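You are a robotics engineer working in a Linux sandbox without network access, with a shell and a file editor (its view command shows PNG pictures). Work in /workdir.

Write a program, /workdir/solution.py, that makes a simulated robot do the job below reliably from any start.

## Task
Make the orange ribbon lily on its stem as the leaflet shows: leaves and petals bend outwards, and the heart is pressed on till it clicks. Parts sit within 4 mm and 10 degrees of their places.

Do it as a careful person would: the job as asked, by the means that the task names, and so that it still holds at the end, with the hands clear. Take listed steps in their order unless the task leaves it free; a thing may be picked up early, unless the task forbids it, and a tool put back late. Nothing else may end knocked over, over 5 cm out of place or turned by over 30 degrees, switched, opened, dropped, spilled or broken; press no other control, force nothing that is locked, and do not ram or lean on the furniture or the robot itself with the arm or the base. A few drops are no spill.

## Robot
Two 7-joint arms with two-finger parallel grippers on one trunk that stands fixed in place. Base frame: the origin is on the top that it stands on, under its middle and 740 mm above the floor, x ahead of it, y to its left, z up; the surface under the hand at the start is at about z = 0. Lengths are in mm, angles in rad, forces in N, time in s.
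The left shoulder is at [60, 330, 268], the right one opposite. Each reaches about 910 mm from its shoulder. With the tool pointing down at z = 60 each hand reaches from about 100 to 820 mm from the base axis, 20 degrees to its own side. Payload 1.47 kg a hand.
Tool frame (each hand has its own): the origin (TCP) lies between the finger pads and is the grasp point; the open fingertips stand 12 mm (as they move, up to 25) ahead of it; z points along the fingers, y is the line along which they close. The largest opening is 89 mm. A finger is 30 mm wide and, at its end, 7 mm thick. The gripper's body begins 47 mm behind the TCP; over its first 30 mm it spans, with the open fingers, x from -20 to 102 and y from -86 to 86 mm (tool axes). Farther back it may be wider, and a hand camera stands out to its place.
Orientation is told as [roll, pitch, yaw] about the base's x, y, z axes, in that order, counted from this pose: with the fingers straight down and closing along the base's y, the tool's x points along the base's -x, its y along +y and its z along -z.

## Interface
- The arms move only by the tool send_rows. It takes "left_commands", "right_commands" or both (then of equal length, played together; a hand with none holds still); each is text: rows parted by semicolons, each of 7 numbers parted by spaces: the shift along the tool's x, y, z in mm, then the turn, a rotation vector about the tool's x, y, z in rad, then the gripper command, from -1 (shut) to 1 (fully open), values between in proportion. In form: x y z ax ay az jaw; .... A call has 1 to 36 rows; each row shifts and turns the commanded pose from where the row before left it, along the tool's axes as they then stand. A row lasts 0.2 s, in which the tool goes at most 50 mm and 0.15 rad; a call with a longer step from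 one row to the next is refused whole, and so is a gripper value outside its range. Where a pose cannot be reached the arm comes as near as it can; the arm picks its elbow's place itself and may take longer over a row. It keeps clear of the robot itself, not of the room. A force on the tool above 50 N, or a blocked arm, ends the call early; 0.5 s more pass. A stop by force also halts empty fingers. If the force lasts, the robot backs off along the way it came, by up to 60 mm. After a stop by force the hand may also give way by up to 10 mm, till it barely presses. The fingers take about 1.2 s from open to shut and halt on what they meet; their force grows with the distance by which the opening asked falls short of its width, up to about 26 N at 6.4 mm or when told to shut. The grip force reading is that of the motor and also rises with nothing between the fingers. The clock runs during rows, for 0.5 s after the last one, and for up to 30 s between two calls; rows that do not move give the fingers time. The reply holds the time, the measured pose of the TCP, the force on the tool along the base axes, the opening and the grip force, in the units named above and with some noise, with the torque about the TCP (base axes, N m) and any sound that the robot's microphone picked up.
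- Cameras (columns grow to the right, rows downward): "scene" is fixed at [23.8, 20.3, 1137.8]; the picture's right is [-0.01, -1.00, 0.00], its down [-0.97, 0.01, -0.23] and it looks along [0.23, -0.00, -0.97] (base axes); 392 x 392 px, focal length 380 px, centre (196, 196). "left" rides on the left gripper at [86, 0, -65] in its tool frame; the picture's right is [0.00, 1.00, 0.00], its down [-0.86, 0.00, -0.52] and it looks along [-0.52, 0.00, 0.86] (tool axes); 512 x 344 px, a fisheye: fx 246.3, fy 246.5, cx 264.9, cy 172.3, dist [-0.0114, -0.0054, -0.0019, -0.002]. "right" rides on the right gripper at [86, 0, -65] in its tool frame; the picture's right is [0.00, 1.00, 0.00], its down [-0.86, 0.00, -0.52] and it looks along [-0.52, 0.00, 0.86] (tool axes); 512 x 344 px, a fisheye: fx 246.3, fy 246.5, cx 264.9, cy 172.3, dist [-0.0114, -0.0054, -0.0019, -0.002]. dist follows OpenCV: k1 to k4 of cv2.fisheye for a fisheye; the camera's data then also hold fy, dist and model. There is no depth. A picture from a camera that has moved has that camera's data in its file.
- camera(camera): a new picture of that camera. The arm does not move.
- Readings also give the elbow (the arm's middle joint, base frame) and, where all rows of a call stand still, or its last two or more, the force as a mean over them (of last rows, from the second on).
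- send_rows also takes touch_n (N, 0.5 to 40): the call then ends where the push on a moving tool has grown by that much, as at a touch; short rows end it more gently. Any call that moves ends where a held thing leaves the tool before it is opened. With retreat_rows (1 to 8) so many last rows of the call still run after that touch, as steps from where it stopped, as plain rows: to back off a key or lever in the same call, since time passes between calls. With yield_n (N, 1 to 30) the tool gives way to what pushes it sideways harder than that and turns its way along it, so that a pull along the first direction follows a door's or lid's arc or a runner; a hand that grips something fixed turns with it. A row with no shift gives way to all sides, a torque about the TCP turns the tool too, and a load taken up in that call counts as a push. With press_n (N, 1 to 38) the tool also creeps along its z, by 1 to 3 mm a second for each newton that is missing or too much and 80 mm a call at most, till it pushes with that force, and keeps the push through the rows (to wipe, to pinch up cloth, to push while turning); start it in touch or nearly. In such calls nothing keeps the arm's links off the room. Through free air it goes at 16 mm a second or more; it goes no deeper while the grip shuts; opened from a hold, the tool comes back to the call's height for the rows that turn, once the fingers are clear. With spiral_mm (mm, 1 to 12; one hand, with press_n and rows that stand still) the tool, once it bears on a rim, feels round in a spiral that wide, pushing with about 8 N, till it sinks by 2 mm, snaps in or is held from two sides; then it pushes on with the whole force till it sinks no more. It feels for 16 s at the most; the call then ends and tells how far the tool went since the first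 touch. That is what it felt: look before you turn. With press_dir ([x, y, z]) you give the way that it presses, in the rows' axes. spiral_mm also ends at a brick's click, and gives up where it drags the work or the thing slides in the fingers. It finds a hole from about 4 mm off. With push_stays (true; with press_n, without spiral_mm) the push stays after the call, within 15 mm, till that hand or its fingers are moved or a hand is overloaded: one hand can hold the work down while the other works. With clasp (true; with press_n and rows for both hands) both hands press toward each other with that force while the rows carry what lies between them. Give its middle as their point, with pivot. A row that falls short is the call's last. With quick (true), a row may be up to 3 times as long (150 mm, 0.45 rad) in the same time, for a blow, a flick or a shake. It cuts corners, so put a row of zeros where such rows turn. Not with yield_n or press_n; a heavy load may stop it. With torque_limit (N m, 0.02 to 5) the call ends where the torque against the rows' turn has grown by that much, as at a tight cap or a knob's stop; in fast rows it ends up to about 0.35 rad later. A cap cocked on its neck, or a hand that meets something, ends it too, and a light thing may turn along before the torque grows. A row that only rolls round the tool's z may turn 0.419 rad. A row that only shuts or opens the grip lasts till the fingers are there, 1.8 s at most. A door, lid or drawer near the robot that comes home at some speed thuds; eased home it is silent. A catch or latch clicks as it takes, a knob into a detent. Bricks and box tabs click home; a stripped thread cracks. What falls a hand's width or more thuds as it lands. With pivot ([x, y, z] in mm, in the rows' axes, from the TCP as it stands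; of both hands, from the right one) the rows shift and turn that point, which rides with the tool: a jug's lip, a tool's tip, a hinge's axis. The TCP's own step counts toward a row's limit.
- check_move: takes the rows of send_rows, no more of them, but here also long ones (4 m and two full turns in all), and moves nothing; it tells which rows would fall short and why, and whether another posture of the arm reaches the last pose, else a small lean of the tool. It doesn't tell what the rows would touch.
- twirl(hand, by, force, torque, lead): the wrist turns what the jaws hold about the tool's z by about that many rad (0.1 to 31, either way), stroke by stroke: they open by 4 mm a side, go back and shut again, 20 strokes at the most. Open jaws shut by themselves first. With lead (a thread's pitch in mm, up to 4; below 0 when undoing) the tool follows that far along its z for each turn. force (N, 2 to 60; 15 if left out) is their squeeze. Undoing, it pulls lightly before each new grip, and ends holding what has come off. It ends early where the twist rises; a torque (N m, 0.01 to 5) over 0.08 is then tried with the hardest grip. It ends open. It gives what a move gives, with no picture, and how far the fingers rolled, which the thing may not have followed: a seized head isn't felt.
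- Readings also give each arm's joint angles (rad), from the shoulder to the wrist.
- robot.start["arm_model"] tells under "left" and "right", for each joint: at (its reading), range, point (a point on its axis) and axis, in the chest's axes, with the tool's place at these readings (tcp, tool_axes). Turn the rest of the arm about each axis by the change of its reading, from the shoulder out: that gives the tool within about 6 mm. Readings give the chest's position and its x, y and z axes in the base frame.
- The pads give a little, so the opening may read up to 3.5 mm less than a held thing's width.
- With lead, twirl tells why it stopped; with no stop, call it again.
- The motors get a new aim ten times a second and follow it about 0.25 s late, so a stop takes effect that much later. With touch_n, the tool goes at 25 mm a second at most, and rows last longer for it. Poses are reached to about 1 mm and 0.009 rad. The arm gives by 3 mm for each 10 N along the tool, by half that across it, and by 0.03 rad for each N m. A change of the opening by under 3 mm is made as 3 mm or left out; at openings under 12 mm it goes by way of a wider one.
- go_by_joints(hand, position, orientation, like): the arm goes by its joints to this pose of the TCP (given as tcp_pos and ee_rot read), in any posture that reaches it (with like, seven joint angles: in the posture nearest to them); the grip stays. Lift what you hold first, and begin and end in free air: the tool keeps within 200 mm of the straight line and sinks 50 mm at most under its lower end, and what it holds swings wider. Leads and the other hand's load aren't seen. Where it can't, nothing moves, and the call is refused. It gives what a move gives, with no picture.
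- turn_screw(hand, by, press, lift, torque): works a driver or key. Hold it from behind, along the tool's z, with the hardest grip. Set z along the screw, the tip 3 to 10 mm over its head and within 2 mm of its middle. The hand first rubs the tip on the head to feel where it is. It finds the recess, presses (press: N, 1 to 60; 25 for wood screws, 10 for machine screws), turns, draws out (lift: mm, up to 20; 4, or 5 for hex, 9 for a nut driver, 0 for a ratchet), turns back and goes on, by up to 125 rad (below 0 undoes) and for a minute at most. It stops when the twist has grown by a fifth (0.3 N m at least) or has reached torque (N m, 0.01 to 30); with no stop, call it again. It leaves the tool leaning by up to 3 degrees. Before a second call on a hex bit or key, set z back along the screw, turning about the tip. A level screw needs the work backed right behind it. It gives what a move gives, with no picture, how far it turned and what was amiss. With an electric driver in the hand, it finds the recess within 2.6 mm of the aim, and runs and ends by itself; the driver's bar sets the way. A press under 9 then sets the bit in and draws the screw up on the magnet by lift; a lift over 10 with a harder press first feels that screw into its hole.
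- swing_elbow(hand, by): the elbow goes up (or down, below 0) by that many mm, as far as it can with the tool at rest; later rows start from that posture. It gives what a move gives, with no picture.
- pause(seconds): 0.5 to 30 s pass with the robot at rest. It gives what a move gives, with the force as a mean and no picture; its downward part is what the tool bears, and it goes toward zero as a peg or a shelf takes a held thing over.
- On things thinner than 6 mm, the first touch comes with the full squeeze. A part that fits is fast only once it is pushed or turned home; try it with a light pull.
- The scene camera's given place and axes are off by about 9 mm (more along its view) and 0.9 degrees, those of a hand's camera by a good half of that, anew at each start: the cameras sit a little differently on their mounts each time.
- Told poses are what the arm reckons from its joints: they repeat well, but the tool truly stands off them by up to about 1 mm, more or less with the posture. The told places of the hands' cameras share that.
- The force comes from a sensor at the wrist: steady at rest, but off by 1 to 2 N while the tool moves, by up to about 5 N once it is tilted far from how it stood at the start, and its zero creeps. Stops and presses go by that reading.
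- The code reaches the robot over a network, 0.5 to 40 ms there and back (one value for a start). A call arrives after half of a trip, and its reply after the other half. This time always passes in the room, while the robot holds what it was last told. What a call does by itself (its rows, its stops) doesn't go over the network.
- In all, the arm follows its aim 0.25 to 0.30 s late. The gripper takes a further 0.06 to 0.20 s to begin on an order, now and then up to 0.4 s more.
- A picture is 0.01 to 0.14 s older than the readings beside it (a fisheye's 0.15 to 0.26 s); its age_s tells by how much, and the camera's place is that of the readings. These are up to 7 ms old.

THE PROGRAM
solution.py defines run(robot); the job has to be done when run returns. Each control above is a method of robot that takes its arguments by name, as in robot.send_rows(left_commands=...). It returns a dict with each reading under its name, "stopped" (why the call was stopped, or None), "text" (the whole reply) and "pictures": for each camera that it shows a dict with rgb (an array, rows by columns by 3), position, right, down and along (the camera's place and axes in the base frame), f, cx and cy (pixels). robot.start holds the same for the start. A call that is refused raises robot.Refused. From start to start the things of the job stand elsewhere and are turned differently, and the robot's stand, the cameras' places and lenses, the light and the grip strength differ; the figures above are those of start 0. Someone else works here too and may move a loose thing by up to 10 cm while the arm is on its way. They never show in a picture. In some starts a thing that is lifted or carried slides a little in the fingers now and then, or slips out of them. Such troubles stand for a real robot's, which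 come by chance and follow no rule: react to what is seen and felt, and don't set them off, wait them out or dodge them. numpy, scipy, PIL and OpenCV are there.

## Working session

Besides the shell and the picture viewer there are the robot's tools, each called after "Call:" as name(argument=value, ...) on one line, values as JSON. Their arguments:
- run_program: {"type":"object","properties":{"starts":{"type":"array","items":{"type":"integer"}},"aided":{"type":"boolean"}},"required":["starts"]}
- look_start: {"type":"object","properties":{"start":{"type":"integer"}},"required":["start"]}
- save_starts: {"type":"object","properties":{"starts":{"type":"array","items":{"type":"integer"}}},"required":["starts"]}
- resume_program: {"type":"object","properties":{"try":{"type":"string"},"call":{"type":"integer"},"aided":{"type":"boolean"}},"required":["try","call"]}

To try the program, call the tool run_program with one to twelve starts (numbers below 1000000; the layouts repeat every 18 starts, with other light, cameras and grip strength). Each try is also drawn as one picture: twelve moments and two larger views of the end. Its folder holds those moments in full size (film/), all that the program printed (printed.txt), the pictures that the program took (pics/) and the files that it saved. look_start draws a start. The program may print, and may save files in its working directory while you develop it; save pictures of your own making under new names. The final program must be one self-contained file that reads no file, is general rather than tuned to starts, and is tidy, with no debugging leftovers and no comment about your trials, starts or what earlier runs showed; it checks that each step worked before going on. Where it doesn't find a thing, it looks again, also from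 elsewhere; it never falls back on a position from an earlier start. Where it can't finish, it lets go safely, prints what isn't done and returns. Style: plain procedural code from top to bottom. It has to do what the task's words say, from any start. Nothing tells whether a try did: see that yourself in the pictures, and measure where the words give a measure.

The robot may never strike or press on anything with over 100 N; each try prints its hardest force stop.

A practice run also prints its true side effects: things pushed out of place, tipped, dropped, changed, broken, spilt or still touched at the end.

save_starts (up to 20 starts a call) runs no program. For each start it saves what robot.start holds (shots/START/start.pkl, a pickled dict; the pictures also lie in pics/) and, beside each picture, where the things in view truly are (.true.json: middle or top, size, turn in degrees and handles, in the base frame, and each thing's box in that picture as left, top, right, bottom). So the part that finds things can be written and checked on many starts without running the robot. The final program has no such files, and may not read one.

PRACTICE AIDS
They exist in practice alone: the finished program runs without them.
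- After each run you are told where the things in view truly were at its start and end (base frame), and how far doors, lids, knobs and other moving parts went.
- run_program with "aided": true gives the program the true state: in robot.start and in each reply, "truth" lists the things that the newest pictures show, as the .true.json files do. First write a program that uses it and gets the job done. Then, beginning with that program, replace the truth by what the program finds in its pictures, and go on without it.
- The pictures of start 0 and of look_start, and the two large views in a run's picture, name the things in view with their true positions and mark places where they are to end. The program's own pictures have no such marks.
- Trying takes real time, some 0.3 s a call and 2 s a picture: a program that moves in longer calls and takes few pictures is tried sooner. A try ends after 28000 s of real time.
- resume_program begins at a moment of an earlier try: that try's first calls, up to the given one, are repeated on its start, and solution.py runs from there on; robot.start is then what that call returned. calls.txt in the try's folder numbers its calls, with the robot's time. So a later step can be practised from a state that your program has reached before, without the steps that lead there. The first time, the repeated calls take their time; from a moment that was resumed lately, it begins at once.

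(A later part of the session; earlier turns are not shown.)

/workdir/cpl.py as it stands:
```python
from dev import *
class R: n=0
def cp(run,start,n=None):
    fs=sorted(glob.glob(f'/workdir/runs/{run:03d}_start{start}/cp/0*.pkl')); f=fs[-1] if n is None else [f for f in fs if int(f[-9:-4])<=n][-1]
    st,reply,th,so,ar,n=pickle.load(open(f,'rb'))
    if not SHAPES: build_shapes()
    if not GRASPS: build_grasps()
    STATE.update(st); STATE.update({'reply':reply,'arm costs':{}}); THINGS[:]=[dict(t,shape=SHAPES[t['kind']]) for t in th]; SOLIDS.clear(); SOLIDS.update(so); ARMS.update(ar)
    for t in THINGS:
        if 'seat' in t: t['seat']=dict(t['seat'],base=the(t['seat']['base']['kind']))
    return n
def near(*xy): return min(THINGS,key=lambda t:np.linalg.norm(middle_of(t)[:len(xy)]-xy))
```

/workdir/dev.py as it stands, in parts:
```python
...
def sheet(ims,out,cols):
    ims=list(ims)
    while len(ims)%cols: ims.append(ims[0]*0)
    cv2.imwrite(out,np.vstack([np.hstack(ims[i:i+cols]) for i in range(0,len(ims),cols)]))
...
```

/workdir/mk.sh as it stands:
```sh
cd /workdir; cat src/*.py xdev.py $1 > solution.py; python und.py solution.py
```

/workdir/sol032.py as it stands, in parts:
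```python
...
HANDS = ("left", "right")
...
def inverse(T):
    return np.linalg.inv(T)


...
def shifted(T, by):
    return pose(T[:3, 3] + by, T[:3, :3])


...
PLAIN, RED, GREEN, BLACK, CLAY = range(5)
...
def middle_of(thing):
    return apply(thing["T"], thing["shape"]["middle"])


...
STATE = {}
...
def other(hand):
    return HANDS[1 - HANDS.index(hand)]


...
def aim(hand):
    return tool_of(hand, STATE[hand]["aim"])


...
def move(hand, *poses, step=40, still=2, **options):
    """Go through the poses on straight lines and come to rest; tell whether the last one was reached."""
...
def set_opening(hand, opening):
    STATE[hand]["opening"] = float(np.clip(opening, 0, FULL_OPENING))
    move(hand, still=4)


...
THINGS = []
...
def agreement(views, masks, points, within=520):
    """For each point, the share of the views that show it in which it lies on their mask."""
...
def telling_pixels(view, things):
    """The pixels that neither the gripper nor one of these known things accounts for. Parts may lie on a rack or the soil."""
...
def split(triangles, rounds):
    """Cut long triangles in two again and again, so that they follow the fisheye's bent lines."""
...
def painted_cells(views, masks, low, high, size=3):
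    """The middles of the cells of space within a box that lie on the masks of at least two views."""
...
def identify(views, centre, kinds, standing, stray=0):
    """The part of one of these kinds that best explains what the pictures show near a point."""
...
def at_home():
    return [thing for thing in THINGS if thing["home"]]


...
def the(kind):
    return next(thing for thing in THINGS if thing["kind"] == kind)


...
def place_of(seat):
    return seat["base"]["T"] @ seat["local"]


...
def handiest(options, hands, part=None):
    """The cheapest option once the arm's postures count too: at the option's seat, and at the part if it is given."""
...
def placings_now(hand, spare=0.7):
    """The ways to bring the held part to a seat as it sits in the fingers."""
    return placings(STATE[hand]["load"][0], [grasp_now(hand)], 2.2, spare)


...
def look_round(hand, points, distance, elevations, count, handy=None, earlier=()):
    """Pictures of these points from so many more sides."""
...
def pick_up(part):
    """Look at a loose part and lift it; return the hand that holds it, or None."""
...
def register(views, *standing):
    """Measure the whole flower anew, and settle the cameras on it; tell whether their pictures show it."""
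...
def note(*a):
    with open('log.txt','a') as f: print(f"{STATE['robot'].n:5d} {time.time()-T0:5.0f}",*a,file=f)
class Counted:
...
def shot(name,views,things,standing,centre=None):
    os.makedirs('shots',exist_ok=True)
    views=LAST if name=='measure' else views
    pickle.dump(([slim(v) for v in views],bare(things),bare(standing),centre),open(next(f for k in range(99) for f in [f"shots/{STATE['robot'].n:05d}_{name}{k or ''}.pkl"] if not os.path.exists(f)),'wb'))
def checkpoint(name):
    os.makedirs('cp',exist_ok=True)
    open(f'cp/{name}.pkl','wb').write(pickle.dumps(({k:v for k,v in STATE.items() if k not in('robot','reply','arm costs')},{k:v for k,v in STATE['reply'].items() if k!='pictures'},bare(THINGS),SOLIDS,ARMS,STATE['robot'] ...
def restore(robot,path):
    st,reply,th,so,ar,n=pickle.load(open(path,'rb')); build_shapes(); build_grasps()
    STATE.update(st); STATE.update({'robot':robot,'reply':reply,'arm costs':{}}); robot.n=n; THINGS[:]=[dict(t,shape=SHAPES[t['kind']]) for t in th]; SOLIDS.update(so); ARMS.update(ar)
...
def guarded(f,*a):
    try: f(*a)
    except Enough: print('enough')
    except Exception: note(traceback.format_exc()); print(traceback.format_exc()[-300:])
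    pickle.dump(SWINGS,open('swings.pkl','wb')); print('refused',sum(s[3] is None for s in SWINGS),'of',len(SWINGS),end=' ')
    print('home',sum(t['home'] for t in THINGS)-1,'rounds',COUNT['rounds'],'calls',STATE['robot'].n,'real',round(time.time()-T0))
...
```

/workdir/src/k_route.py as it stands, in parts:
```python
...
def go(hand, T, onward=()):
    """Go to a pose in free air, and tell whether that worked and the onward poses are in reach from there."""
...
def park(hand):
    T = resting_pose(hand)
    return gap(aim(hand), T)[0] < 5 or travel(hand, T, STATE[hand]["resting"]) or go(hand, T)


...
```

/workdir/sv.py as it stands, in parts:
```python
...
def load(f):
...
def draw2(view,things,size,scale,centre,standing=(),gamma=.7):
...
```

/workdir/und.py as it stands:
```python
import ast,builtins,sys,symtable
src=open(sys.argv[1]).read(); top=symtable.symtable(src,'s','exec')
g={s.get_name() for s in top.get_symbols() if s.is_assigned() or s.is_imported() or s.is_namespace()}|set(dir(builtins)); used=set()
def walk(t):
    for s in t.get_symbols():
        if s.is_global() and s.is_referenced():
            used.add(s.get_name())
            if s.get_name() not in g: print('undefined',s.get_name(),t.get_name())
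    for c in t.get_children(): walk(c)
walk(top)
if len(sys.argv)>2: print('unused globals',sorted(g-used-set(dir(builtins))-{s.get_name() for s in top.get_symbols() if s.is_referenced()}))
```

```bash
cd /workdir && cat src/d_vision.py; cat sv.py; sed -n 1,75p src/c_shapes.py
```

```text
# ---------------------------------------------------------------- pictures, and fitting meshes to their edges

# In pixels: how far outside a painted edge it seems to lie, and how far the fringes of the heart stray from its mesh.
EDGE_BIAS, FRINGES = 0.2, 1.4


def project(view, points):
    """Pixels of points of the base frame in a fisheye picture."""
    P = (points - view["camera"][:3, 3]) @ view["camera"][:3, :3]
    r = np.hypot(P[..., 0], P[..., 1]) + 1e-9
    angle = np.arctan2(r, P[..., 2])
    scale = angle * np.polyval(view["lens"], np.minimum(angle, 1.4) ** 2) / r
    return P[..., :2] * scale[..., None] * view["focal"] + view["centre"]


def rays(view, pixels):
    """Directions in the base frame along which these pixels look."""
    xy = (np.asarray(pixels, float) - view["centre"]) / view["focal"]
    r = np.linalg.norm(xy, axis=-1) + 1e-9
    angle = r
    for _ in range(5):
        angle = r / np.polyval(view["lens"], np.minimum(angle, 1.4) ** 2)
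    P = np.concatenate([xy * (np.sin(angle) / r)[..., None], np.cos(angle)[..., None]], -1)
    return P @ view["camera"][:3, :3].T


def sample(image, pixels):
    pixels = pixels.astype(np.float32)
    return cv2.remap(image, pixels[..., 0], pixels[..., 1], cv2.INTER_LINEAR, borderMode=cv2.BORDER_REPLICATE)


def pixel_index(view, points):
    """Row and column of the pixels that show these points; points out of the picture land on its border."""
    height, width = view["rgb"].shape[:2]
    pixels = np.clip(project(view, points) + 0.5, 0, (width - 1, height - 1)).astype(int)
    return pixels[..., 1], pixels[..., 0]


def ramp(value, low, high):
    return np.clip((value - low) / (high - low), 0, 1)


def paints(rgb):
    """For each paint, how much every pixel looks like it."""
    r, g, b = cv2.GaussianBlur(rgb, (0, 0), 0.6).transpose(2, 0, 1)
    red = ramp((r - 2 * g + b) / (r + g + 12), 0.07, 0.2) * ramp(r - g, 10, 22)
    light = np.maximum(r, g)
    ground = cv2.GaussianBlur(cv2.morphologyEx(light, cv2.MORPH_CLOSE, np.ones((15, 15))), (0, 0), 2)
    dark = ramp(light / (ground + 1), 0.72, 0.5) * (1 - red)
    black = np.maximum(ramp(light, 80, 50) * (1 - red), dark)
    green = np.maximum(ramp((g - np.maximum(r, b)) / (g + 12), 0.06, 0.2), 0.85 * dark)
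    return np.dstack([0 * r, red, green, black, ramp((r - g) / (r + g + 12), 0.1, 0.2)]).astype(np.float32)


def inside_picture(view, pixels):
    height, width = view["rgb"].shape[:2]
    return (np.all((pixels > 3) & (pixels < (width - 4, height - 4)), -1)
            & (np.linalg.norm(pixels - view["centre"], axis=-1) < 248))


def crossings(eye, points, triangles):
    """For each line of sight through a point: does it cross a triangle at all, and does it before the point?"""
    result = np.zeros((2, len(points)), bool)
    if not len(triangles) or not len(points):
        return result
    sights, corners = unit(points - eye), triangles - eye
    middles = unit(unit(corners).sum(1))
    spans = np.arccos(np.clip(times(unit(corners), middles).min(1), -1, 1))
    planes = np.cross(corners, np.roll(corners, -1, 1))
    planes /= np.sum(planes[:, 0] * corners[:, 2], 1)[:, None, None] + 1e-9
    for rows in np.array_split(cKDTree(sights).indices, len(points) // 100 + 1):
        P, axis = points[rows] - eye, unit(sights[rows].mean(0))
        cone = np.arccos(np.clip((sights[rows] @ axis).min(), -1, 1))
        near = planes[np.arccos(np.clip(middles @ axis, -1, 1)) < cone + spans + 1e-3]
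        u, v, w = (P @ near[:, k].T for k in range(3))
        crossed = (u > 0) & (v > 0) & (w > 0)
        before = u + v + w > 1 + 0.8 / np.linalg.norm(P, axis=1)[:, None]
        result[:, rows] = crossed.any(1), (crossed & before).any(1)
    return result


def triangles_of(things):
    return np.concatenate([np.zeros((0, 3, 3))] + [apply(T, shape["V"])[shape["F"]] for shape, T in things])


def outline(shape, T, view, cover, alike, spacing):
    """Visible points on the edges of a mesh: in its frame, with their outward directions in the picture, their paints,
    and their worth, which is less in front of triangles of a like colour."""
    eye = view["camera"][:3, 3]
    facing = np.sum(shape["normal"] * (apply(inverse(T), eye) - shape["centroid"]), 1) > 0
    a, b = facing[shape["sides"]].T
    chosen = shape["rim"] | (a != b) | (shape["crease"] & a & b)
    ends = shape["V"][shape["edges"][chosen]]
    face = np.where(a, *shape["sides"].T)[chosen]
    pixels = project(view, apply(T, ends))
    length = np.linalg.norm(pixels[:, 1] - pixels[:, 0], axis=1) + 1e-6
    total = np.cumsum(length)
    along = np.arange(spacing / 2, total[-1], spacing)
    k = np.searchsorted(total, along)
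    way = ends[k, 1] - ends[k, 0]
    points = ends[k, 1] - way * ((total[k] - along) / length[k])[:, None]
    world = apply(T, points)
    out = unit(np.cross(way @ T[:3, :3].T, world - eye))
    out *= np.sign(np.sum(out * (world - apply(T, shape["centroid"][face[k]])), 1))[:, None]
    pixels = project(view, world)
    keep = inside_picture(view, pixels)
    backed, hidden = crossings(eye, world + 0.15 * out, triangles_of([(shape, T)]))
    keep &= ~hidden
    keep[keep] = ~crossings(eye, (world + 0.4 * out)[keep], cover)[1]
    tangent = unit(project(view, apply(T, points + 0.05 * unit(way))) - pixels)
    normal = tangent[:, ::-1] * (1, -1)
    normal *= np.sign(np.sum(normal * (project(view, world + 0.1 * out) - pixels), 1))[:, None]
    faint = crossings(eye, (world + 0.4 * out)[keep], alike)[0]
    paint = np.where(backed[keep] | faint, PLAIN, shape["paint"][face[k[keep]]])
    return points[keep], normal[keep], paint, np.where(faint, 0.3, 1)


def find_edges(view, pixels, normal, paint, reach):
    """Along each normal the likeliest edge within reach: its offset in pixels, and how much to trust it."""
    steps = np.arange(-reach - 2, reach + 2.1, 0.5)
    line = pixels[:, None] + steps[:, None] * normal[:, None]
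    side = normal[:, None, ::-1] * (0.7, -0.7)
    colour = (sample(view["rgb"], line + side) + sample(view["rgb"], line - side)) / 2
    slope = np.linalg.norm(colour[:, 4:] - colour[:, :-4] + colour[:, 3:-1] - colour[:, 1:-3], axis=2)
    rows = np.arange(len(pixels))
    painted = np.dstack([sample(view["paint"][..., :4], line), sample(view["paint"][..., 4], line)])[rows, :, paint]
    leaves = np.clip(painted[:, :-8] - painted[:, 8:], 0, 1)
    before, middle, after = slope[:, 1:-3], slope[:, 2:-2], slope[:, 3:-1]
    trust = np.where(paint[:, None] == PLAIN, 0.5, 0.15 + 0.85 * leaves) * middle / (middle + 40)
    trust *= (middle >= before) & (middle > after) & (middle > 12)
    k = np.argmax(trust * np.exp(-0.5 * (steps[4:-4] / (0.7 * reach)) ** 2), 1)
    before, middle, after = before[rows, k], middle[rows, k], after[rows, k]
    fraction = np.clip(0.5 * (before - after) / (before - 2 * middle + after - 1e-6), -0.5, 0.5)
    return steps[4:-4][k] + 0.5 * fraction, trust[rows, k]


def fit(things, views, reaches, gives, standing=()):
    """Move the things till their edges lie on those in the pictures.

    Each give tells how far a thing may turn about and shift along the base axes (degrees, mm). Every camera may be off
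    by its view's slack, and is moved too. Returns for each thing and view the number of edge points that were found and looked for."""
    count = 6 * len(things)
    stiffness = 1 / np.concatenate([*(np.r_[np.radians(give[:3]), give[3:]] for give in gives),
                                    np.repeat([view["slack"] for view in views], 3)]) ** 2
    total = np.zeros(len(stiffness))
    fixed = triangles_of([(thing["shape"], thing["T"]) for thing in standing])
    seen = np.zeros((len(things), len(views), 2))
    for reach in reaches:
        H, slope = np.diag(stiffness), -stiffness * total
        for i, thing in enumerate(things):
            rest = triangles_of([(rest["shape"], rest["T"]) for rest in things if rest is not thing])
            alike = triangles_of([(near["shape"], near["T"]) for near in standing
                                  if near["shape"].get("colour") == thing["shape"].get("colour") == RED])
            for j, view in enumerate(views):
                cover = np.concatenate([fixed, rest, view["cover"]])
                points, normal, paint, worth = outline(thing["shape"], thing["T"], view, cover, alike, max(1.5, reach / 1.5))
                if not len(points):
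                    seen[i, j] = 0
                    continue
                world = apply(thing["T"], points)
                pixels = project(view, world)
                gradient = np.sum((project(view, world + 0.01 * np.eye(3)[:, None]) - pixels) * normal, 2).T / 0.01
                offset, trust = find_edges(view, pixels - EDGE_BIAS * normal * (paint > 0)[:, None], normal, paint, reach)
                spread = max(0.4, reach / 3)
                weight = trust / (1 + (offset / spread) ** 2) ** 2 / spread ** 2
                if "focus" in thing:
                    weight /= 1 + (np.linalg.norm(points - thing["focus"], axis=1) / 30) ** 4
                J = np.hstack([np.cross(world - middle_of(thing), gradient), gradient, -gradient])
                rows = np.r_[6 * i:6 * i + 6, count + 3 * j:count + 3 * j + 3]
                H[np.ix_(rows, rows)] += J.T @ (J * weight[:, None])
                slope[rows] += J.T @ (weight * offset)
                seen[i, j] = worth @ ((np.abs(offset) < (FRINGES if thing["kind"] == "heart" else 0.8)) & (trust > 0.1)), worth.sum()
        step = np.linalg.solve(H, slope)
        total += step
        for thing, change in zip(things, step[:count].reshape(-1, 6)):
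            middle = middle_of(thing)
            thing["T"] = pose(middle + change[3:], turn(change[:3])) @ pose(-middle) @ thing["T"]
        for view, change in zip(views, step[count:].reshape(-1, 3)):
            view["camera"] = shifted(view["camera"], change)
    if DEBUG: LAST[:] = views
    return seen


def support(seen):
    """The share of a thing's edge points that were found in the pictures."""
    found, sought = seen.reshape(-1, 2).sum(0)
    return found / (sought + 5)


def silhouette(view, triangles, grow=0):
    """The pixels that these triangles cover."""
    image = np.zeros(view["rgb"].shape[:2], np.uint8)
    ahead = unit(triangles - view["camera"][:3, 3]) @ view["camera"][:3, 2] > 0.15
    for corners in np.round(8 * project(view, triangles[ahead.all(1)])).astype(np.int32):
        cv2.fillConvexPoly(image, corners, 1, shift=3)
    return cv2.dilate(image, cv2.getStructuringElement(cv2.MORPH_ELLIPSE, (2 * grow + 1,) * 2)) > 0
from dev import *
def load(f):
    views,things,standing,centre=pickle.load(open(f,'rb'))
    if not SHAPES: build_shapes()
    for v in views:
        v['rgb']=v['rgb'].astype(np.float32); v['paint']=paints(v['rgb'])
        rows,columns=np.indices(v['rgb'].shape[:2]); col=(v['paint'][...,RED]>.5)|(v['paint'][...,GREEN]>.9)
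        v['open']=inside_picture(v,np.dstack([columns,rows]))&(col|~silhouette(v,v['cover'],2))
    for t in things+standing: t['shape']=SHAPES[t['kind']]
    return views,things,standing,centre
def draw2(view,things,size,scale,centre,standing=(),gamma=.7):
    c=project(view,np.array(centre,float))
    M=np.array([[1/scale,0,c[0]-size],[0,1/scale,c[1]-size]])
    im=cv2.warpAffine(255*(view['rgb']/255)**gamma,M,(int(2*size*scale),)*2,flags=cv2.INTER_CUBIC|cv2.WARP_INVERSE_MAP).clip(0,255).astype(np.uint8)[:,:,::-1].copy()
    for t in things:
        cover=np.concatenate([view['cover'],triangles_of([(s['shape'],s['T']) for s in list(things)+list(standing) if s is not t])])
        pts,n,pa,_=outline(t["shape"],t["T"],view,cover,[],2.5)
        if not len(pts): continue
        px=project(view,apply(t['T'],pts)); o,tr=find_edges(view,px-EDGE_BIAS*n*(pa>0)[:,None],n,pa,1.5); ok=(np.abs(o)<.8)&(tr>.1)
        for u,k in zip((px-c+size)*scale,ok): cv2.circle(im,tuple(np.round(u*8).astype(int)),6,(255,255,0) if k else (255,0,255),-1,cv2.LINE_AA,3)
    return im
def find(spec):
    r,n=spec.split(':'); a,b=r.split('/')
    return sorted(glob.glob(f'/workdir/runs/{int(a):03d}_start{b}/shots/{int(n.rstrip("mr")):05d}_{n[-1] if n[-1] in "mr" else ""}*.pkl'))[0]
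if __name__=='__main__':
    size=float(sys.argv[1]); px=int(sys.argv[2]); rows=[]
    for spec in sys.argv[3:]:
        views,things,standing,centre=load(find(spec)); centre=middle_of(things[0]) if centre is None else centre
        ims=[cv2.resize(draw2(v,things,size,px/2/size,centre,standing),(px,px)) for v in views[:3]]
        rows+=ims+[ims[0]*0]*(3-len(ims))
    sheet(rows,'v/a.png',3 if px>300 else 6)


# ---------------------------------------------------------------- the shapes of the things

PARTS = (["long leaf"] * 2 + ["short leaf"] * 2 + ["large ring", "small ring"] + ["wide petal"] * 6
         + ["upright petal"] * 4 + ["heart"])
# Length, bend at the root and at the tip in degrees, and half widths at the stations along the midrib.
STATIONS = (0, 0.1, 0.28, 0.5, 0.72, 0.9, 1)
BLADES = {"long leaf": (87.0, 23.9, 68.2, (4.0, 8.05, 12.13, 13.1, 9.8, 4.45, 0.45)),
          "short leaf": (50.6, 39.7, 77.9, (3.7, 6.8, 9.9, 10.6, 8.03, 3.8, 0.68)),
          "wide petal": (64.8, 38.7, 76.6, (3.8, 8.9, 13.85, 15.12, 11.4, 5.28, 0.6)),
          "upright petal": (54.9, 17.3, 31.8, (3.6, 7.65, 11.25, 12.1, 9.1, 4.25, 0.6))}
# Radius, number of slots, their distance from the axis, and the radius of the hole's corners.
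RINGS = {"large ring": (23.0, 6, 17.95, 5.4), "small ring": (14.5, 4, 10.15, 4.7)}
BUD = ((5.6, 19.0), (9.1, 24.0), (11.3, 29.5), (12.3, 35.0), (11.4, 38.0), (9.3, 40.2))
# To the touch the heart's bud is a ball.
BALL_RADIUS, BALL_MIDDLE = 11.7, 33.5
RACK_SLOTS = {"wide rack": [(x, y) for x in (-35, 50) for y in (-75, 0, 75)],
              "mixed rack": [(x, y) for x in (-45, 40) for y in (-87, -29, 29, 87)]}
RACK_HALF, RACK_HOLE = (128.0, 115.0), (-102, 0)
TAB, SLOT_DEPTH, RING_HEIGHT, RACK_HEIGHT = 11.0, 10.0, 13.0, 14.0
# The leaves' sockets by their turns about the stem: distance from it, bottom and top.
SOCKETS = {0: (20, 40.4, 53.4), 90: (7.1, 72.7, 85.5)}
SOIL, SHOULDER, PIN_FOOT, PIN_TOP = 40.4, 135.5, 160.6, 171.0
SHAPES = {}


def blade_point(kind, along, across):
    """Points of a blade (along: 0 to 1, across: -1 to 1); its tab stands on the origin and it bends towards x."""
    length, root, tip, widths = BLADES[kind]
    root, tip = np.radians([root, tip])
    angle = root + (tip - root) * along
    radius = length / (tip - root)
    half = CubicSpline(STATIONS, widths)(along)
    cup = 0.26 * half * np.abs(across) ** 1.8
    x = radius * (np.cos(root) - np.cos(angle)) - cup * np.cos(angle)
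    z = radius * (np.sin(angle) - np.sin(root)) + cup * np.sin(angle) + 18.3
    return np.stack(np.broadcast_arrays(x, half * across, z), -1)


def blade_pieces(kind):
    paint = GREEN if "leaf" in kind else RED
    along = (1 - np.cos(np.linspace(0, np.pi, 19))) / 4 + np.linspace(0, 0.5, 19)
    collar = [polygon(size, z, 12) * (2.0, 3.7, 1) for size, z in ((1, TAB), (1, 17.7), (0.4, 19.9))]
    return [loft(blade_point(kind, along[:, None], np.linspace(-1, 1, 7)), paint, False),
            loft(collar, paint), box((-1.2, -3, 0), (1.2, 3, TAB), GREEN)]


def ring_pieces(kind):
    radius, count, distance, hole = RINGS[kind]
    phase = 0.5 if count == 6 else 0
    top = RING_HEIGHT + 0.05
    pieces = [lathe([(radius - 2.3, 0), (radius, 3.1), (radius, RING_HEIGHT)], GREEN, 36),
              mark(polygon(hole, top, count, phase)), mark(polygon(hole, -0.05, count, phase)[::-1])]
    return pieces + [placed(spin(Z, 360 / count * k), mark(oblong(distance, 0, 1.95, 3.8, top))) for k in range(count)]


def pot_pieces():
    pieces = [lathe([(53, 0), (62, 34.5), (62, 44.3), (56.8, 44.3), (56.8, SOIL)], CLAY, 48),
              lathe([(2.9, SOIL), (2.9, 127.3), (7, 133.9), (7, SHOULDER)], GREEN, 16),
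              lathe([(4.65, SHOULDER), (4.65, 147.3)], GREEN, 6, 0.5),
              lathe([(3.75, 147.3), (3.75, PIN_FOOT)], GREEN, 4, 0.5),
              lathe([(2, PIN_FOOT), (2, PIN_TOP - 1), (1.2, PIN_TOP)], PLAIN, 12)]
    for angle in range(0, 360, 90):
        r, bottom, top = SOCKETS[angle % 180]
        pieces += [placed(spin(Z, angle), piece) for piece in
                   (box((r - 4.5, -6.15, bottom), (r + 4.5, 6.15, top)), mark(oblong(r, 0, 1.95, 3.75, top + 0.05)))]
    return pieces


def rack_pieces(kind):
    top = RACK_HEIGHT + 0.05
    pieces = [loft([oblong(0, 0, *RACK_HALF, z) for z in (0, RACK_HEIGHT)], PLAIN)]
    pieces += [mark(oblong(x, y, 1.9, 3.9, top)) for x, y in RACK_SLOTS[kind]]
    return pieces + [mark(polygon(5.8, top, 16) + (*RACK_HOLE, 0))] * (kind == "mixed rack")
```

```bash
cd /workdir && for d in 032_start57 031_start50 031_start51 031_start55; do echo $d; ls runs/$d/shots | grep inspect | tr '\n' ' '; echo; grep -h SLIPPED runs/$d/log.txt | cut -c1-90; done; cat > q14.py <<'E'
from cpl import *
from sv import load,draw2
def lodged(run,s,k=0):
    f=sorted(glob.glob(f'runs/{run:03d}_start{s}/shots/*inspect*.pkl'))[k]; n=int(f.split('/')[-1][:5])
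    cp(run,s,n); views,seated,(pot,),_=load(f)
    THINGS[:]=[dict(pot,home=True)]+[dict(t,home=True) for t in seated]
    for t in THINGS[1:]: t['seat']=dict(t['seat'],base=next(u for u in THINGS if u['kind']==t['seat']['base']['kind']))
    return views
if __name__=='__main__':
    rows=[]
    for c in [(32,57,0),(31,50,-1),(31,51,-1),(31,55,-1)]:
        V=lodged(*c); ctr=the('pot')['T'][:3,3]+185*Z
        rows+=[cv2.resize(draw2(v,[],60,260/120,ctr),(260,260)) for v in V[:6]]+[np.zeros((260,260,3),np.uint8)]*(6-len(V))
    sheet(rows,'v/a.png',6)
E
OMP_NUM_THREADS=1 python q14.py
```

```text
032_start57
01525_inspect.pkl 01635_inspect.pkl 01742_inspect.pkl 01852_inspect.pkl 01959_inspect.pkl 02070_inspect.pkl 02177_inspect.pkl 02286_inspect.pkl 02394_inspect.pkl 02503_inspect.pkl 02613_inspect.pkl 02724_inspect.pkl 02833_inspect.pkl 02941_inspect.pkl 
 1398  1995    SLIPPED OUT upright petal [390.56  10.66 268.16]
031_start50
01860_inspect.pkl 02065_inspect.pkl 02177_inspect.pkl 02295_inspect.pkl 02411_inspect.pkl 02526_inspect.pkl 02641_inspect.pkl 02758_inspect.pkl 02882_inspect.pkl 02999_inspect.pkl 03119_inspect.pkl 03234_inspect.pkl 03351_inspect.pkl 03464_inspect.pkl 03580_inspect.pkl 
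  592  1063    SLIPPED OUT small ring [475.97 104.93 198.37]
  661  1196    SLIPPED OUT small ring [335.05  12.42 242.24]
 1077  1835    SLIPPED OUT wide petal [310.65 -46.36 243.94]
 1587  2626    SLIPPED OUT upright petal [317.33  16.23 265.33]
 1928  3098    SLIPPED OUT upright petal [321.74  -2.34 264.92]
031_start51
01857_inspect.pkl 02124_inspect.pkl 02399_inspect.pkl 02509_inspect.pkl 02838_inspect.pkl 03022_inspect.pkl 03147_inspect.pkl 03276_inspect.pkl 03393_inspect.pkl 03508_inspect.pkl 
  407   778    SLIPPED OUT short leaf [257.15  70.07 178.91]
 1240  2260    SLIPPED OUT wide petal [340.08  73.07 244.05]
 1703  2960    SLIPPED OUT upright petal [356.98  35.17 264.68]
031_start55
01740_inspect.pkl 01855_inspect.pkl 01986_inspect.pkl 02102_inspect.pkl 02218_inspect.pkl 02336_inspect.pkl 02469_inspect.pkl 02602_inspect.pkl 02718_inspect.pkl 02837_inspect.pkl 02955_inspect.pkl 03070_inspect.pkl 03183_inspect.pkl 03300_inspect.pkl 03416_inspect.pkl 03532_inspect.pkl 
  403   730    SLIPPED OUT short leaf [354.6  -50.89 178.93]
  914  1491    SLIPPED OUT wide petal [364.28  -4.08 244.28]
 1327  2155    SLIPPED OUT upright petal [331.26 -40.35 265.41]
```

View /workdir/v/a.png

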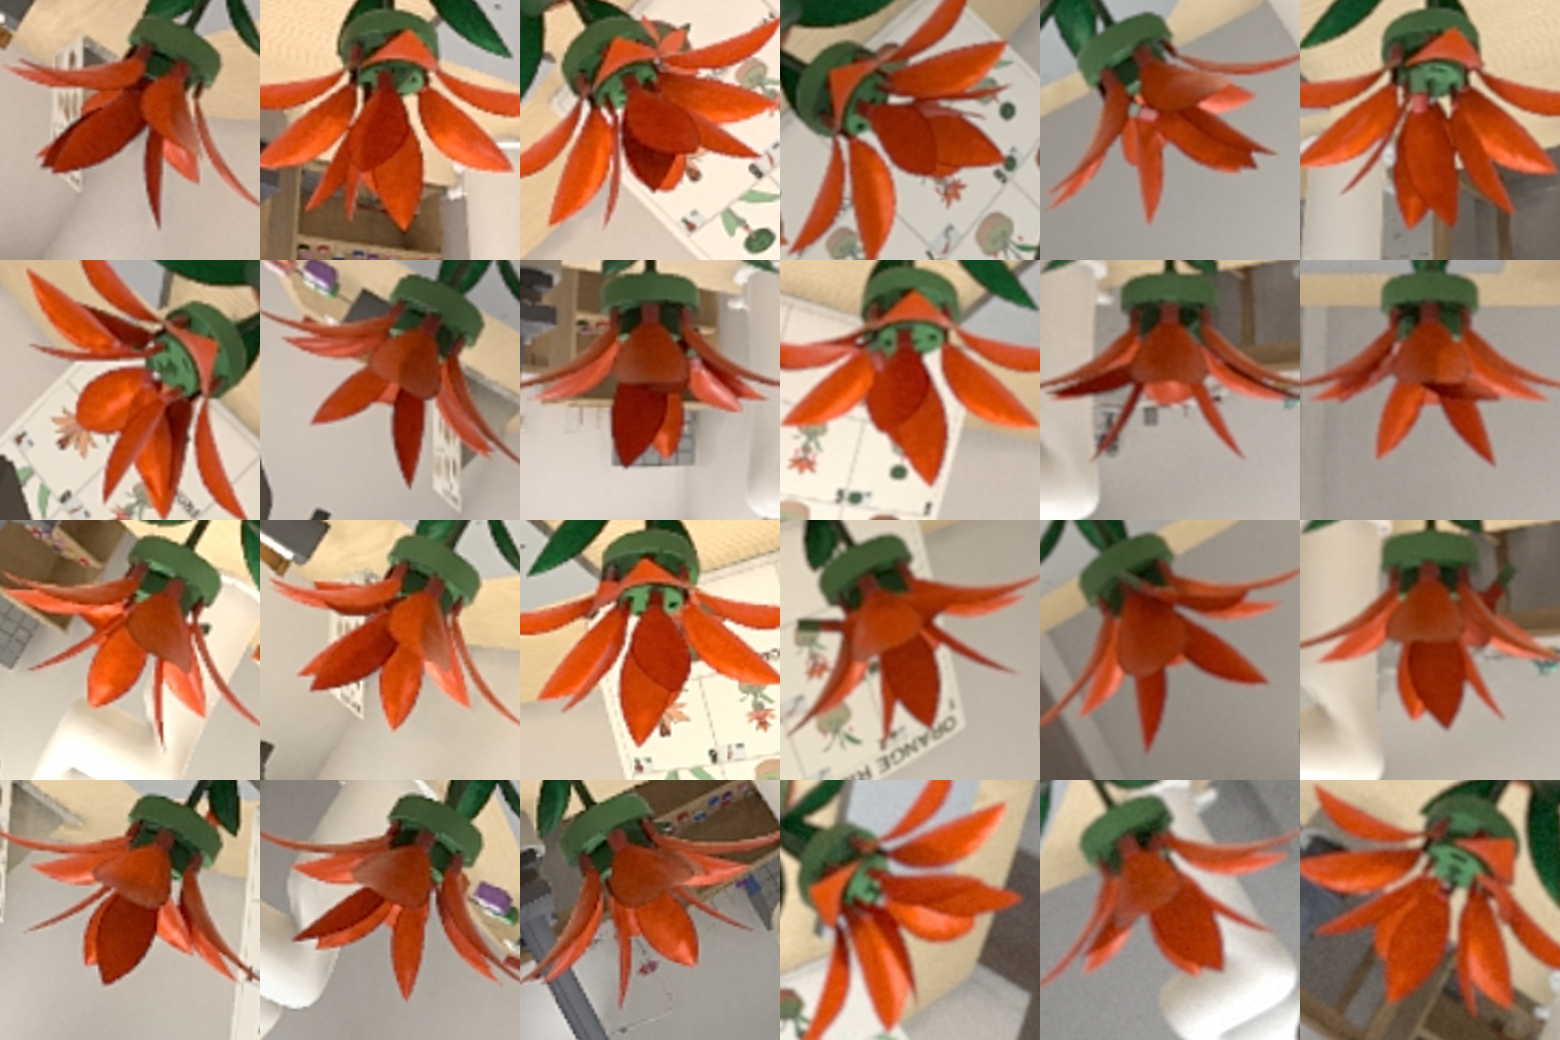

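```bash
cd /workdir && cat runs/031_start50/printed.txt | cut -c1-300; cat > q15.py <<'E'
from q14 import *
def hull_heaps(views):
    c=the('pot')['T'][:3,3]
    telling=[telling_pixels(v,THINGS) for v in views]
    painted=[cv2.dilate(v['paint'][...,RED],np.ones((2,2)))>0.45 for v in views]
    sure=[(v['paint'][...,RED]>0.55)&t for v,t in zip(views,telling)]
    P=painted_cells(views,sure,c+(-100,-100,120),c+(100,100,250))
    if not len(P): return None
    P=P[agreement(views,painted,P)>0.8]
    s=agreement(views,[m&t for m,t in zip(painted,telling)],P)
    return P,s
rows=[]
for c in [(32,57,0),(32,57,3),(31,50,-1),(31,51,-1),(31,55,-1)]:
    V=lodged(*c); P,s=hull_heaps(V); ctr=np.average(P,0,s**4+1e-9); t=time.time()
    p=identify(V,ctr,['upright petal'],list(THINGS),25)
    print(c,len(P),s.max().round(2),ctr,round(p['support'],2),round(p['merit']),middle_of(p),p['T'][:3,2],round(time.time()-t))
    m=the('pot')['T'][:3,3]+185*Z
    rows+=[cv2.resize(draw2(v,[p],60,260/120,m,THINGS),(260,260)) for v in V[:6]]+[np.zeros((260,260,3),np.uint8)]*(6-len(V))
sheet(rows,'v/a.png',6)
E
OMP_NUM_THREADS=1 python q15.py
```

```text
Not done: upright petal, upright petal, heart, press the heart home, check the flower
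refused 20 of 1250 home 14 rounds 41 calls 3583 real 5105
(32, 57, 0) 217 0.67 [350.76  33.27 210.99] 0.46 53 [354.49  38.18 184.18] [ 0.09 -0.29  0.95] 3
(32, 57, 3) 146 0.67 [352.28  29.21 206.96] 0.42 33 [367.14  32.21 182.62] [-0.64  0.2   0.74] 4
(31, 50, -1) 216 0.67 [311.02 -27.63 189.12] 0.48 36 [320.69  14.24 167.29] [ 0.2  -0.7   0.68] 4
(31, 51, -1) 1389 0.67 [312.72  36.62 186.65] 0.33 3 [328.14  39.94 180.  ] [-0.54 -0.84  0.1 ] 4
(31, 55, -1) 171 0.5 [327.   -39.16 182.82] 0.44 29 [329.88 -30.81 152.59] [-0.74  0.26 -0.62] 4
```

View /workdir/v/a.png

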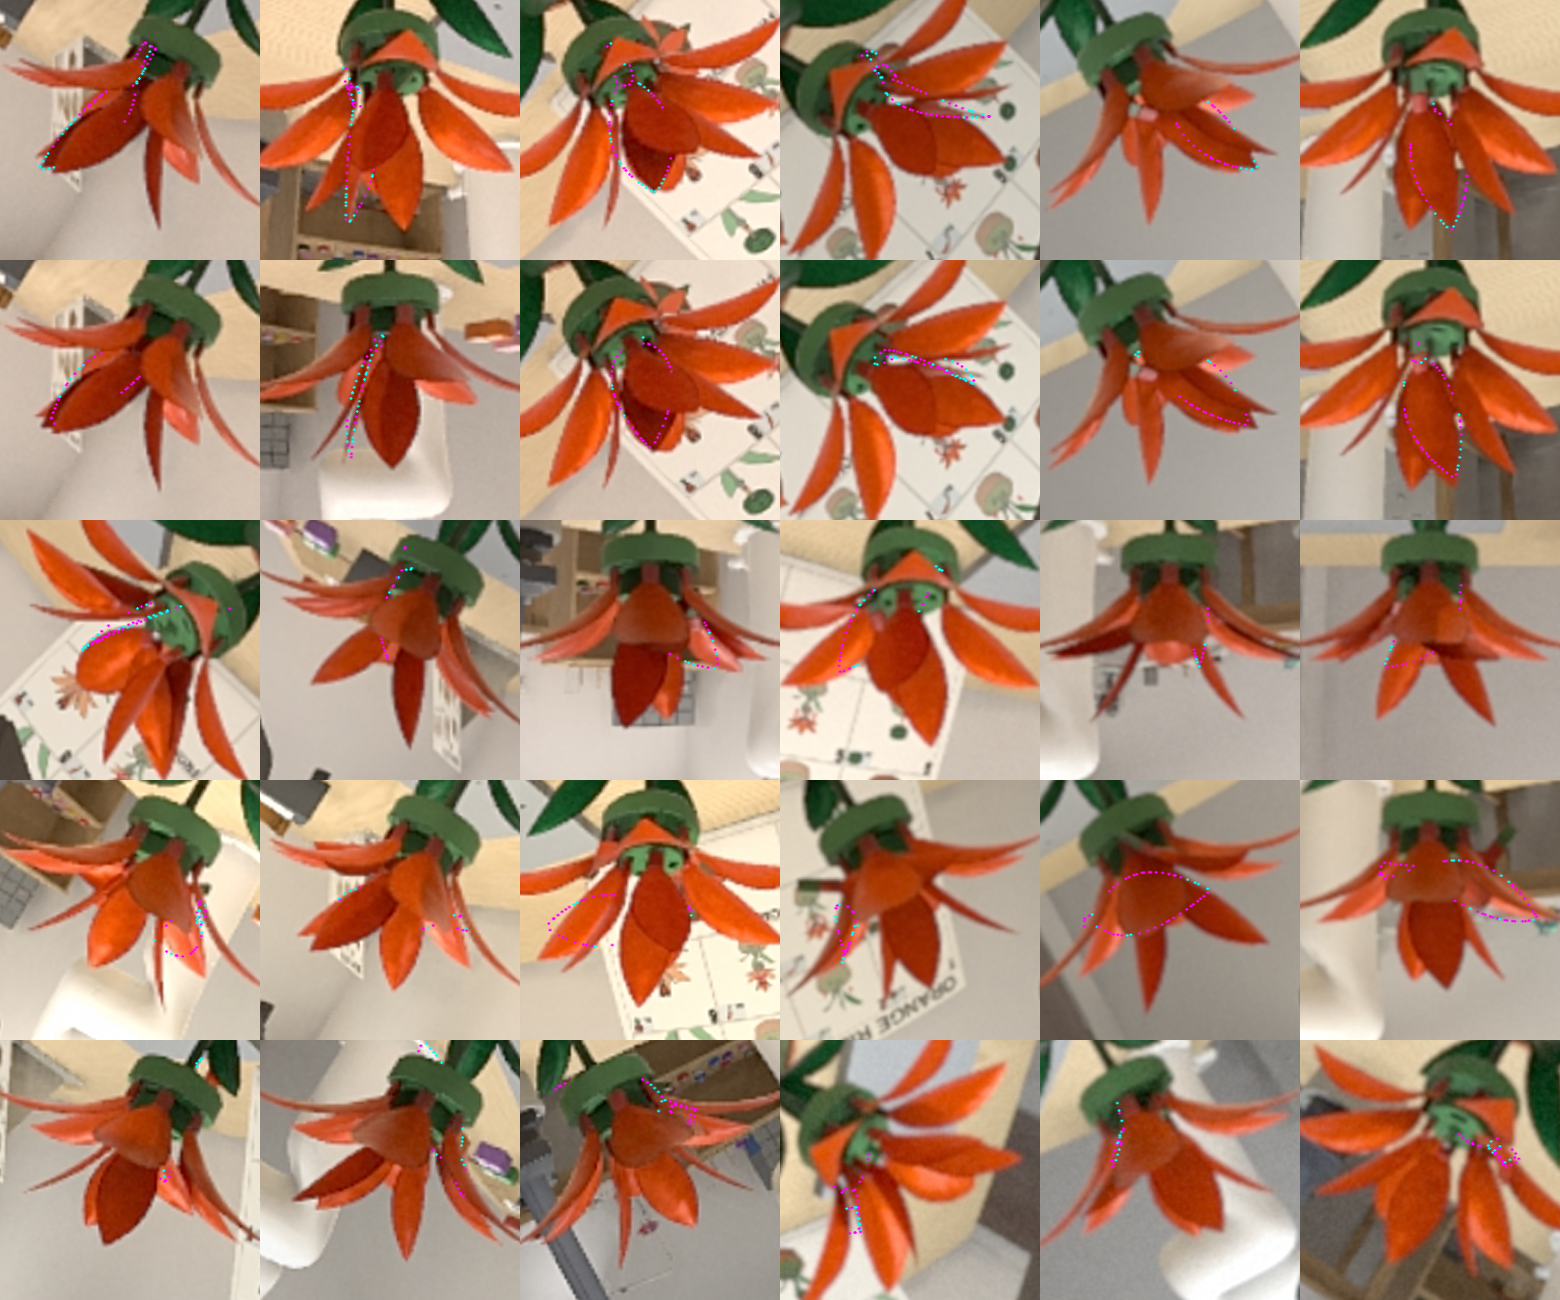

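```bash
cd /workdir && cat x12.py x13.py; cat src/b_mesh.py | sed -n 1,70p; sed -n 105,147p src/c_shapes.py; ls runs/032_start57/cp | head -30 | tr '\n' ' '
```

```text
LIMIT.update(fail=1,time=6000,parts=1)
def explain(hand,tag):
    part=STATE[hand]['load'][0]; g=grasp_now(hand)
    for seat in seats_for(part['kind']):
        T=place_of(seat)@g['tool']; others=neighbours(place_of(seat)[:3,3],part)
        note('   EXPL',tag,place_of(seat)[:3,3],g['tool'][:3,3],[float(clearance(P[None],np.array([34.]),others,-9)[0].round(1)) for P in (T,shifted(T,seat['depth']*Z),way_out(T),shifted(T,seat['hover']),shifted(T,seat['hover']+50*Z))],[(o['kind'],float(clearance(T[None],np.array([34.]),[o],-9)[0].round(1))) for o in others if clearance(T[None],np.array([34.]),[o],-9)[0]<6])
_hr=has_room
def has_room(hand,seat):
    explain(hand,'after'); return _hr(hand,seat)
_pi=put_in
def put_in(hand,seat):
    explain(hand,'before'); return _pi(hand,seat)
def run(robot):
    r=Counted(robot); restore(r,'/workdir/runs/027_start34/cp/01105.pkl'); guarded(work)
LIMIT.update(fail=30,time=6000)
DROPS={}
_watch=watch
def watch(hand,seat):
    part=STATE[hand]['load'][0]
    if not DROPS:
        g=np.random.default_rng(int(abs(STATE['robot'].start['left_tcp_pos'][0])*10))
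        DROPS.update(at={int(g.integers(3,7)),int(g.integers(7,13)),int(g.integers(11,17)),int(g.integers(14,19))},g=g); note('   TESTPLAN',DROPS['at'])
    if len(at_home()) in DROPS['at']:
        DROPS['at'].remove(len(at_home()))
        move(hand,shifted(aim(hand),DROPS['g'].uniform(-35,35,3)*(1,1,0)+55*Z),step=15)
        note('   TESTDROP',part['kind'],middle_of(part))
        set_opening(hand,60); set_opening(hand,0); move(hand,still=6)
        return False
    return _watch(hand,seat)


# ---------------------------------------------------------------- meshes

PLAIN, RED, GREEN, BLACK, CLAY = range(5)


def loft(loops, paint, closed=True):
    """The skin over a row of loops of points; closed ones run counter-clockwise and are capped."""
    loops = np.array(loops, float)
    n, m = loops.shape[:2]
    index = np.arange(n * m).reshape(n, m)
    if closed:
        index = np.column_stack([index, index[:, 0]])
    a, b, c, d = (k.ravel() for k in (index[:-1, :-1], index[:-1, 1:], index[1:, 1:], index[1:, :-1]))
    faces = [np.column_stack([a, b, c]), np.column_stack([a, c, d])]
    if closed:
        fan = np.column_stack([np.zeros(m - 2, int), np.arange(1, m - 1), np.arange(2, m)])
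        faces += [fan[:, ::-1], fan + (n - 1) * m]
    faces = np.vstack(faces)
    return loops.reshape(-1, 3), faces, np.full(len(faces), paint)


def oblong(x, y, half_x, half_y, z):
    return [[x + i * half_x, y + j * half_y, z] for i, j in ((1, -1), (1, 1), (-1, 1), (-1, -1))]


def box(low, high, paint=PLAIN):
    (x, y, _), (half_x, half_y, _) = np.add(low, high) / 2, np.subtract(high, low) / 2
    return loft([oblong(x, y, half_x, half_y, z) for z in (low[2], high[2])], paint)


def polygon(radius, z, corners, phase=0.0):
    angle = 2 * np.pi * (np.arange(corners) + phase) / corners
    return np.column_stack([radius * np.cos(angle), radius * np.sin(angle), np.full(corners, z)])


def lathe(profile, paint, corners=24, phase=0.0):
    return loft([polygon(radius, z, corners, phase) for radius, z in profile], paint)


def mark(loop, paint=PLAIN):
    """A flat patch, such as the mouth of a hole."""
    m = len(loop)
    faces = np.column_stack([np.zeros(m - 2, int), np.arange(1, m - 1), np.arange(2, m)])
    return np.array(loop, float), faces, np.full(m - 2, paint)


def placed(T, piece):
    return apply(T, piece[0]), piece[1], piece[2]


def mesh(pieces):
    """Join pieces, and list each edge with the faces on its two sides."""
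    first = np.cumsum([0] + [len(piece[0]) for piece in pieces])
    V = np.vstack([piece[0] for piece in pieces])
    F = np.vstack([piece[1] + k for piece, k in zip(pieces, first)])
    paint = np.concatenate([piece[2] for piece in pieces])
    normal = unit(np.cross(V[F[:, 1]] - V[F[:, 0]], V[F[:, 2]] - V[F[:, 0]]))
    pairs = np.sort(F[:, [0, 1, 1, 2, 2, 0]].reshape(-1, 2), 1)
    key = pairs[:, 0] * len(V) + pairs[:, 1]
    one = np.unique(key, return_index=True)[1]
    other = len(key) - 1 - np.unique(key[::-1], return_index=True)[1]
    sides = np.column_stack([one, other]) // 3
    crease = np.sum(normal[sides[:, 0]] * normal[sides[:, 1]], 1) < 0.62
    return dict(V=V, F=F, paint=paint, normal=normal, centroid=V[F].mean(1), edges=pairs[one], sides=sides,
                rim=one == other, crease=crease, middle=(V.min(0) + V.max(0)) / 2)
    pieces.update({kind: ring_pieces(kind) for kind in RINGS})
    pieces["heart"] = [lathe([(5, 0), (5, 19.6)], GREEN, 16), lathe(BUD, RED, 16)]
    pieces["pot"] = pot_pieces()
    pieces.update({kind: rack_pieces(kind) for kind in RACK_SLOTS})
    for kind in pieces:
        shape = SHAPES[kind] = mesh(pieces[kind])
        if kind not in RACK_SLOTS:
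            shape["sheet"] = np.arange(len(shape["F"])) < len(pieces[kind][0][1]) * (kind in BLADES)
            shape["points"], shape["patches"] = surface_points(shape, 2.0), patches(shape)
            shape["beads"] = surface_points(shape, 12.0)
            shape["colour"] = np.bincount(shape["patches"]["paint"]).argmax()
    ball = [(BALL_RADIUS * np.sin(angle), BALL_MIDDLE - BALL_RADIUS * np.cos(angle)) for angle in np.radians(range(30, 180, 12))]
    SHAPES["heart"]["points"] = surface_points(mesh([lathe([(5, 0), *ball], PLAIN, 24)]), 2.0)


def thing_at(kind, T):
    return dict(kind=kind, shape=SHAPES[kind], T=T, home=kind == "pot", failures=0)


def middle_of(thing):
    return apply(thing["T"], thing["shape"]["middle"])


def sample_points(thing):
    return apply(thing["T"], thing["shape"]["patches"]["points"][::4])


def fingertip(opening):
    """How far the fingertips stand ahead of the TCP: they swing forward as they shut."""
    return np.sqrt(55 ** 2 - (opening / 2 - 9) ** 2) - 30


def gripper_boxes(opening):
    """Low and high corners of the boxes that make up a gripper, in its tool frame; the two fingers come first."""
    y, tip = opening / 2, fingertip(opening)
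    finger = [((-16, y, tip - 38), (16, y + 7, tip)), ((-8, y, tip - 50), (8, y + 13, tip - 11)),
              ((-14, min(y, 10), tip - 75), (14, y + 24, tip - 36)), ((-8, 0, -70), (8, y + 47, tip - 52))]
    boxes = []
    for low, high in finger:
        boxes += [(low, high), ((low[0], -high[1], low[2]), (high[0], -low[1], high[2]))]
    boxes += [((-22, -53, -80), (29, 53, -46)), ((-38, -53, -150), (38, 53, -70)), ((-59, -16, -117), (0, 16, -79)),
              ((70, -17, -97), (112, 17, -56)), ((0, -12, -150), (100, 12, -85)), ((-42, -56, -280), (42, 42, -150))]
    return np.array(boxes, float)
00076.pkl 00183.pkl 00250.pkl 00368.pkl 00432.pkl 00529.pkl 00613.pkl 00684.pkl 00761.pkl 00842.pkl 00945.pkl 01023.pkl 01095.pkl 01206.pkl 01275.pkl 01368.pkl 01400.pkl 01419.pkl 01525.pkl 01635.pkl 01742.pkl 01852.pkl 01959.pkl 02070.pkl 02177.pkl 02286.pkl 02394.pkl 02503.pkl 02613.pkl 02724.pkl 
```

```bash
cd /workdir && cat > x14.py <<'E'
LIMIT.update(fail=6,time=6000,parts=1)
SEED=int(time.time()); G=np.random.default_rng(SEED)
def dropper():
    part=next(t for t in THINGS if t['kind']=='upright petal' and not t['home'])
    hand=pick_up(part); seat=handiest(placings_now(hand),[hand])['seat']; park(other(hand))
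    tool=place_of(seat)@inverse(STATE[hand]['load'][1]); hover=shifted(tool,seat['hover'])
    go(hand,shifted(hover,60*Z),(hover,tool))
    if STATE[hand]['load']:
        move(hand,shifted(aim(hand),(the('pot')['T'][:3,3]-part['T'][:3,3]+G.normal(0,8,3))*(1,1,0)),step=15)
        note('   TESTDROP',part['kind'],middle_of(part)); set_opening(hand,60); set_opening(hand,0); move(hand,still=6)
    seated,views=at_home(),[]
    for hand in HANDS:
        park(other(hand))
        views=look_round(hand,np.array([middle_of(t) for t in seated if 'petal' in t['kind']]),175,(40,55,70,85),4,earlier=views)
    views=[dict(v,slack=1.0) for v in views]; register(views); shot('inspect',views,seated[1:],[the('pot')]); checkpoint(f"{STATE['robot'].n:05d}")
def run(robot):
    r=Counted(robot); restore(r,'/workdir/runs/032_start57/cp/01368.pkl'); guarded(dropper)
E
sh mk.sh x14.py
```

```text
(no output)
```

Call:
resume_program(try="032_start57", call=1368)

```text
start 57: the program ran to its end; ended at 2298 s after 70 calls; force stops 0; side effects: none; picture: runs/033_start57/film.png
truly, at the start (base frame, mm): flower pot middle [376.0, 28.0, 86.0], turned -93.0 degrees; long satin leaf middle [280.0, -390.0, 2.0], turned 19.0 degrees; long satin leaf middle [427.0, -171.0, 41.0], turned 0.0 degrees; short satin leaf middle [417.0, -229.0, 25.0], turned 0.0 degrees; short satin leaf middle [487.0, -16.0, 3.0], turned 97.0 degrees; large petal ring middle [424.0, 488.0, 14.0], turned 133.0 degrees; wide satin petal middle [262.0, 464.0, 8.0], turned -88.0 degrees; wide satin petal middle [307.0, 367.0, 29.0], turned -8.0 degrees; wide satin petal middle [278.0, 175.0, 1.0], turned 8.0 degrees; wide satin petal middle [462.0, 380.0, 8.0], turned 162.0 degrees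; wide satin petal middle [408.0, 266.0, 9.0], turned 170.0 degrees; wide satin petal middle [232.0, 5.0, 1.0], turned 152.0 degrees; small petal ring middle [285.0, 271.0, 21.0], turned 166.0 degrees; upright satin petal middle [191.0, -268.0, 8.0], turned -22.0 degrees; upright satin petal middle [323.0, -171.0, 38.0], turned 0.0 degrees; upright satin petal middle [323.0, -229.0, 38.0], turned 0.0 degrees
truly, at the end (base frame, mm): flower pot middle [376.0, 28.0, 86.0], turned -93.0 degrees; long satin leaf middle [378.0, 80.0, 80.0], turned 87.0 degrees; long satin leaf middle [373.0, -24.0, 80.0], turned -93.0 degrees; short satin leaf middle [335.0, -5.0, 55.0], turned 178.0 degrees; short satin leaf middle [405.0, 27.0, 96.0], turned -3.0 degrees; large petal ring middle [376.0, 28.0, 142.0], turned 91.0 degrees; wide satin petal middle [337.0, 5.0, 163.0], turned -149.0 degrees; wide satin petal middle [415.0, 51.0, 163.0], turned 31.0 degrees; wide satin petal middle [442.0, 173.0, 3.0], turned -157.0 degrees; wide satin petal middle [336.0, 51.0, 163.0], turned 151.0 degrees; wide satin petal middle [376.0, -17.0, 163.0], turned -89.0 degrees; wide satin petal middle [489.0, -11.0, 17.0], turned 165.0 degrees; small petal ring middle [376.0, 28.0, 155.0], turned -89.0 degrees; upright satin petal middle [392.0, 45.0, 185.0], turned 46.0 degrees; upright satin petal middle [360.0, 11.0, 185.0], turned -134.0 degrees; upright satin petal middle [367.0, 30.0, 192.0], turned -59.0 degrees
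refused 0 of 23 home 15 rounds 0 calls 1438 real 1382
```

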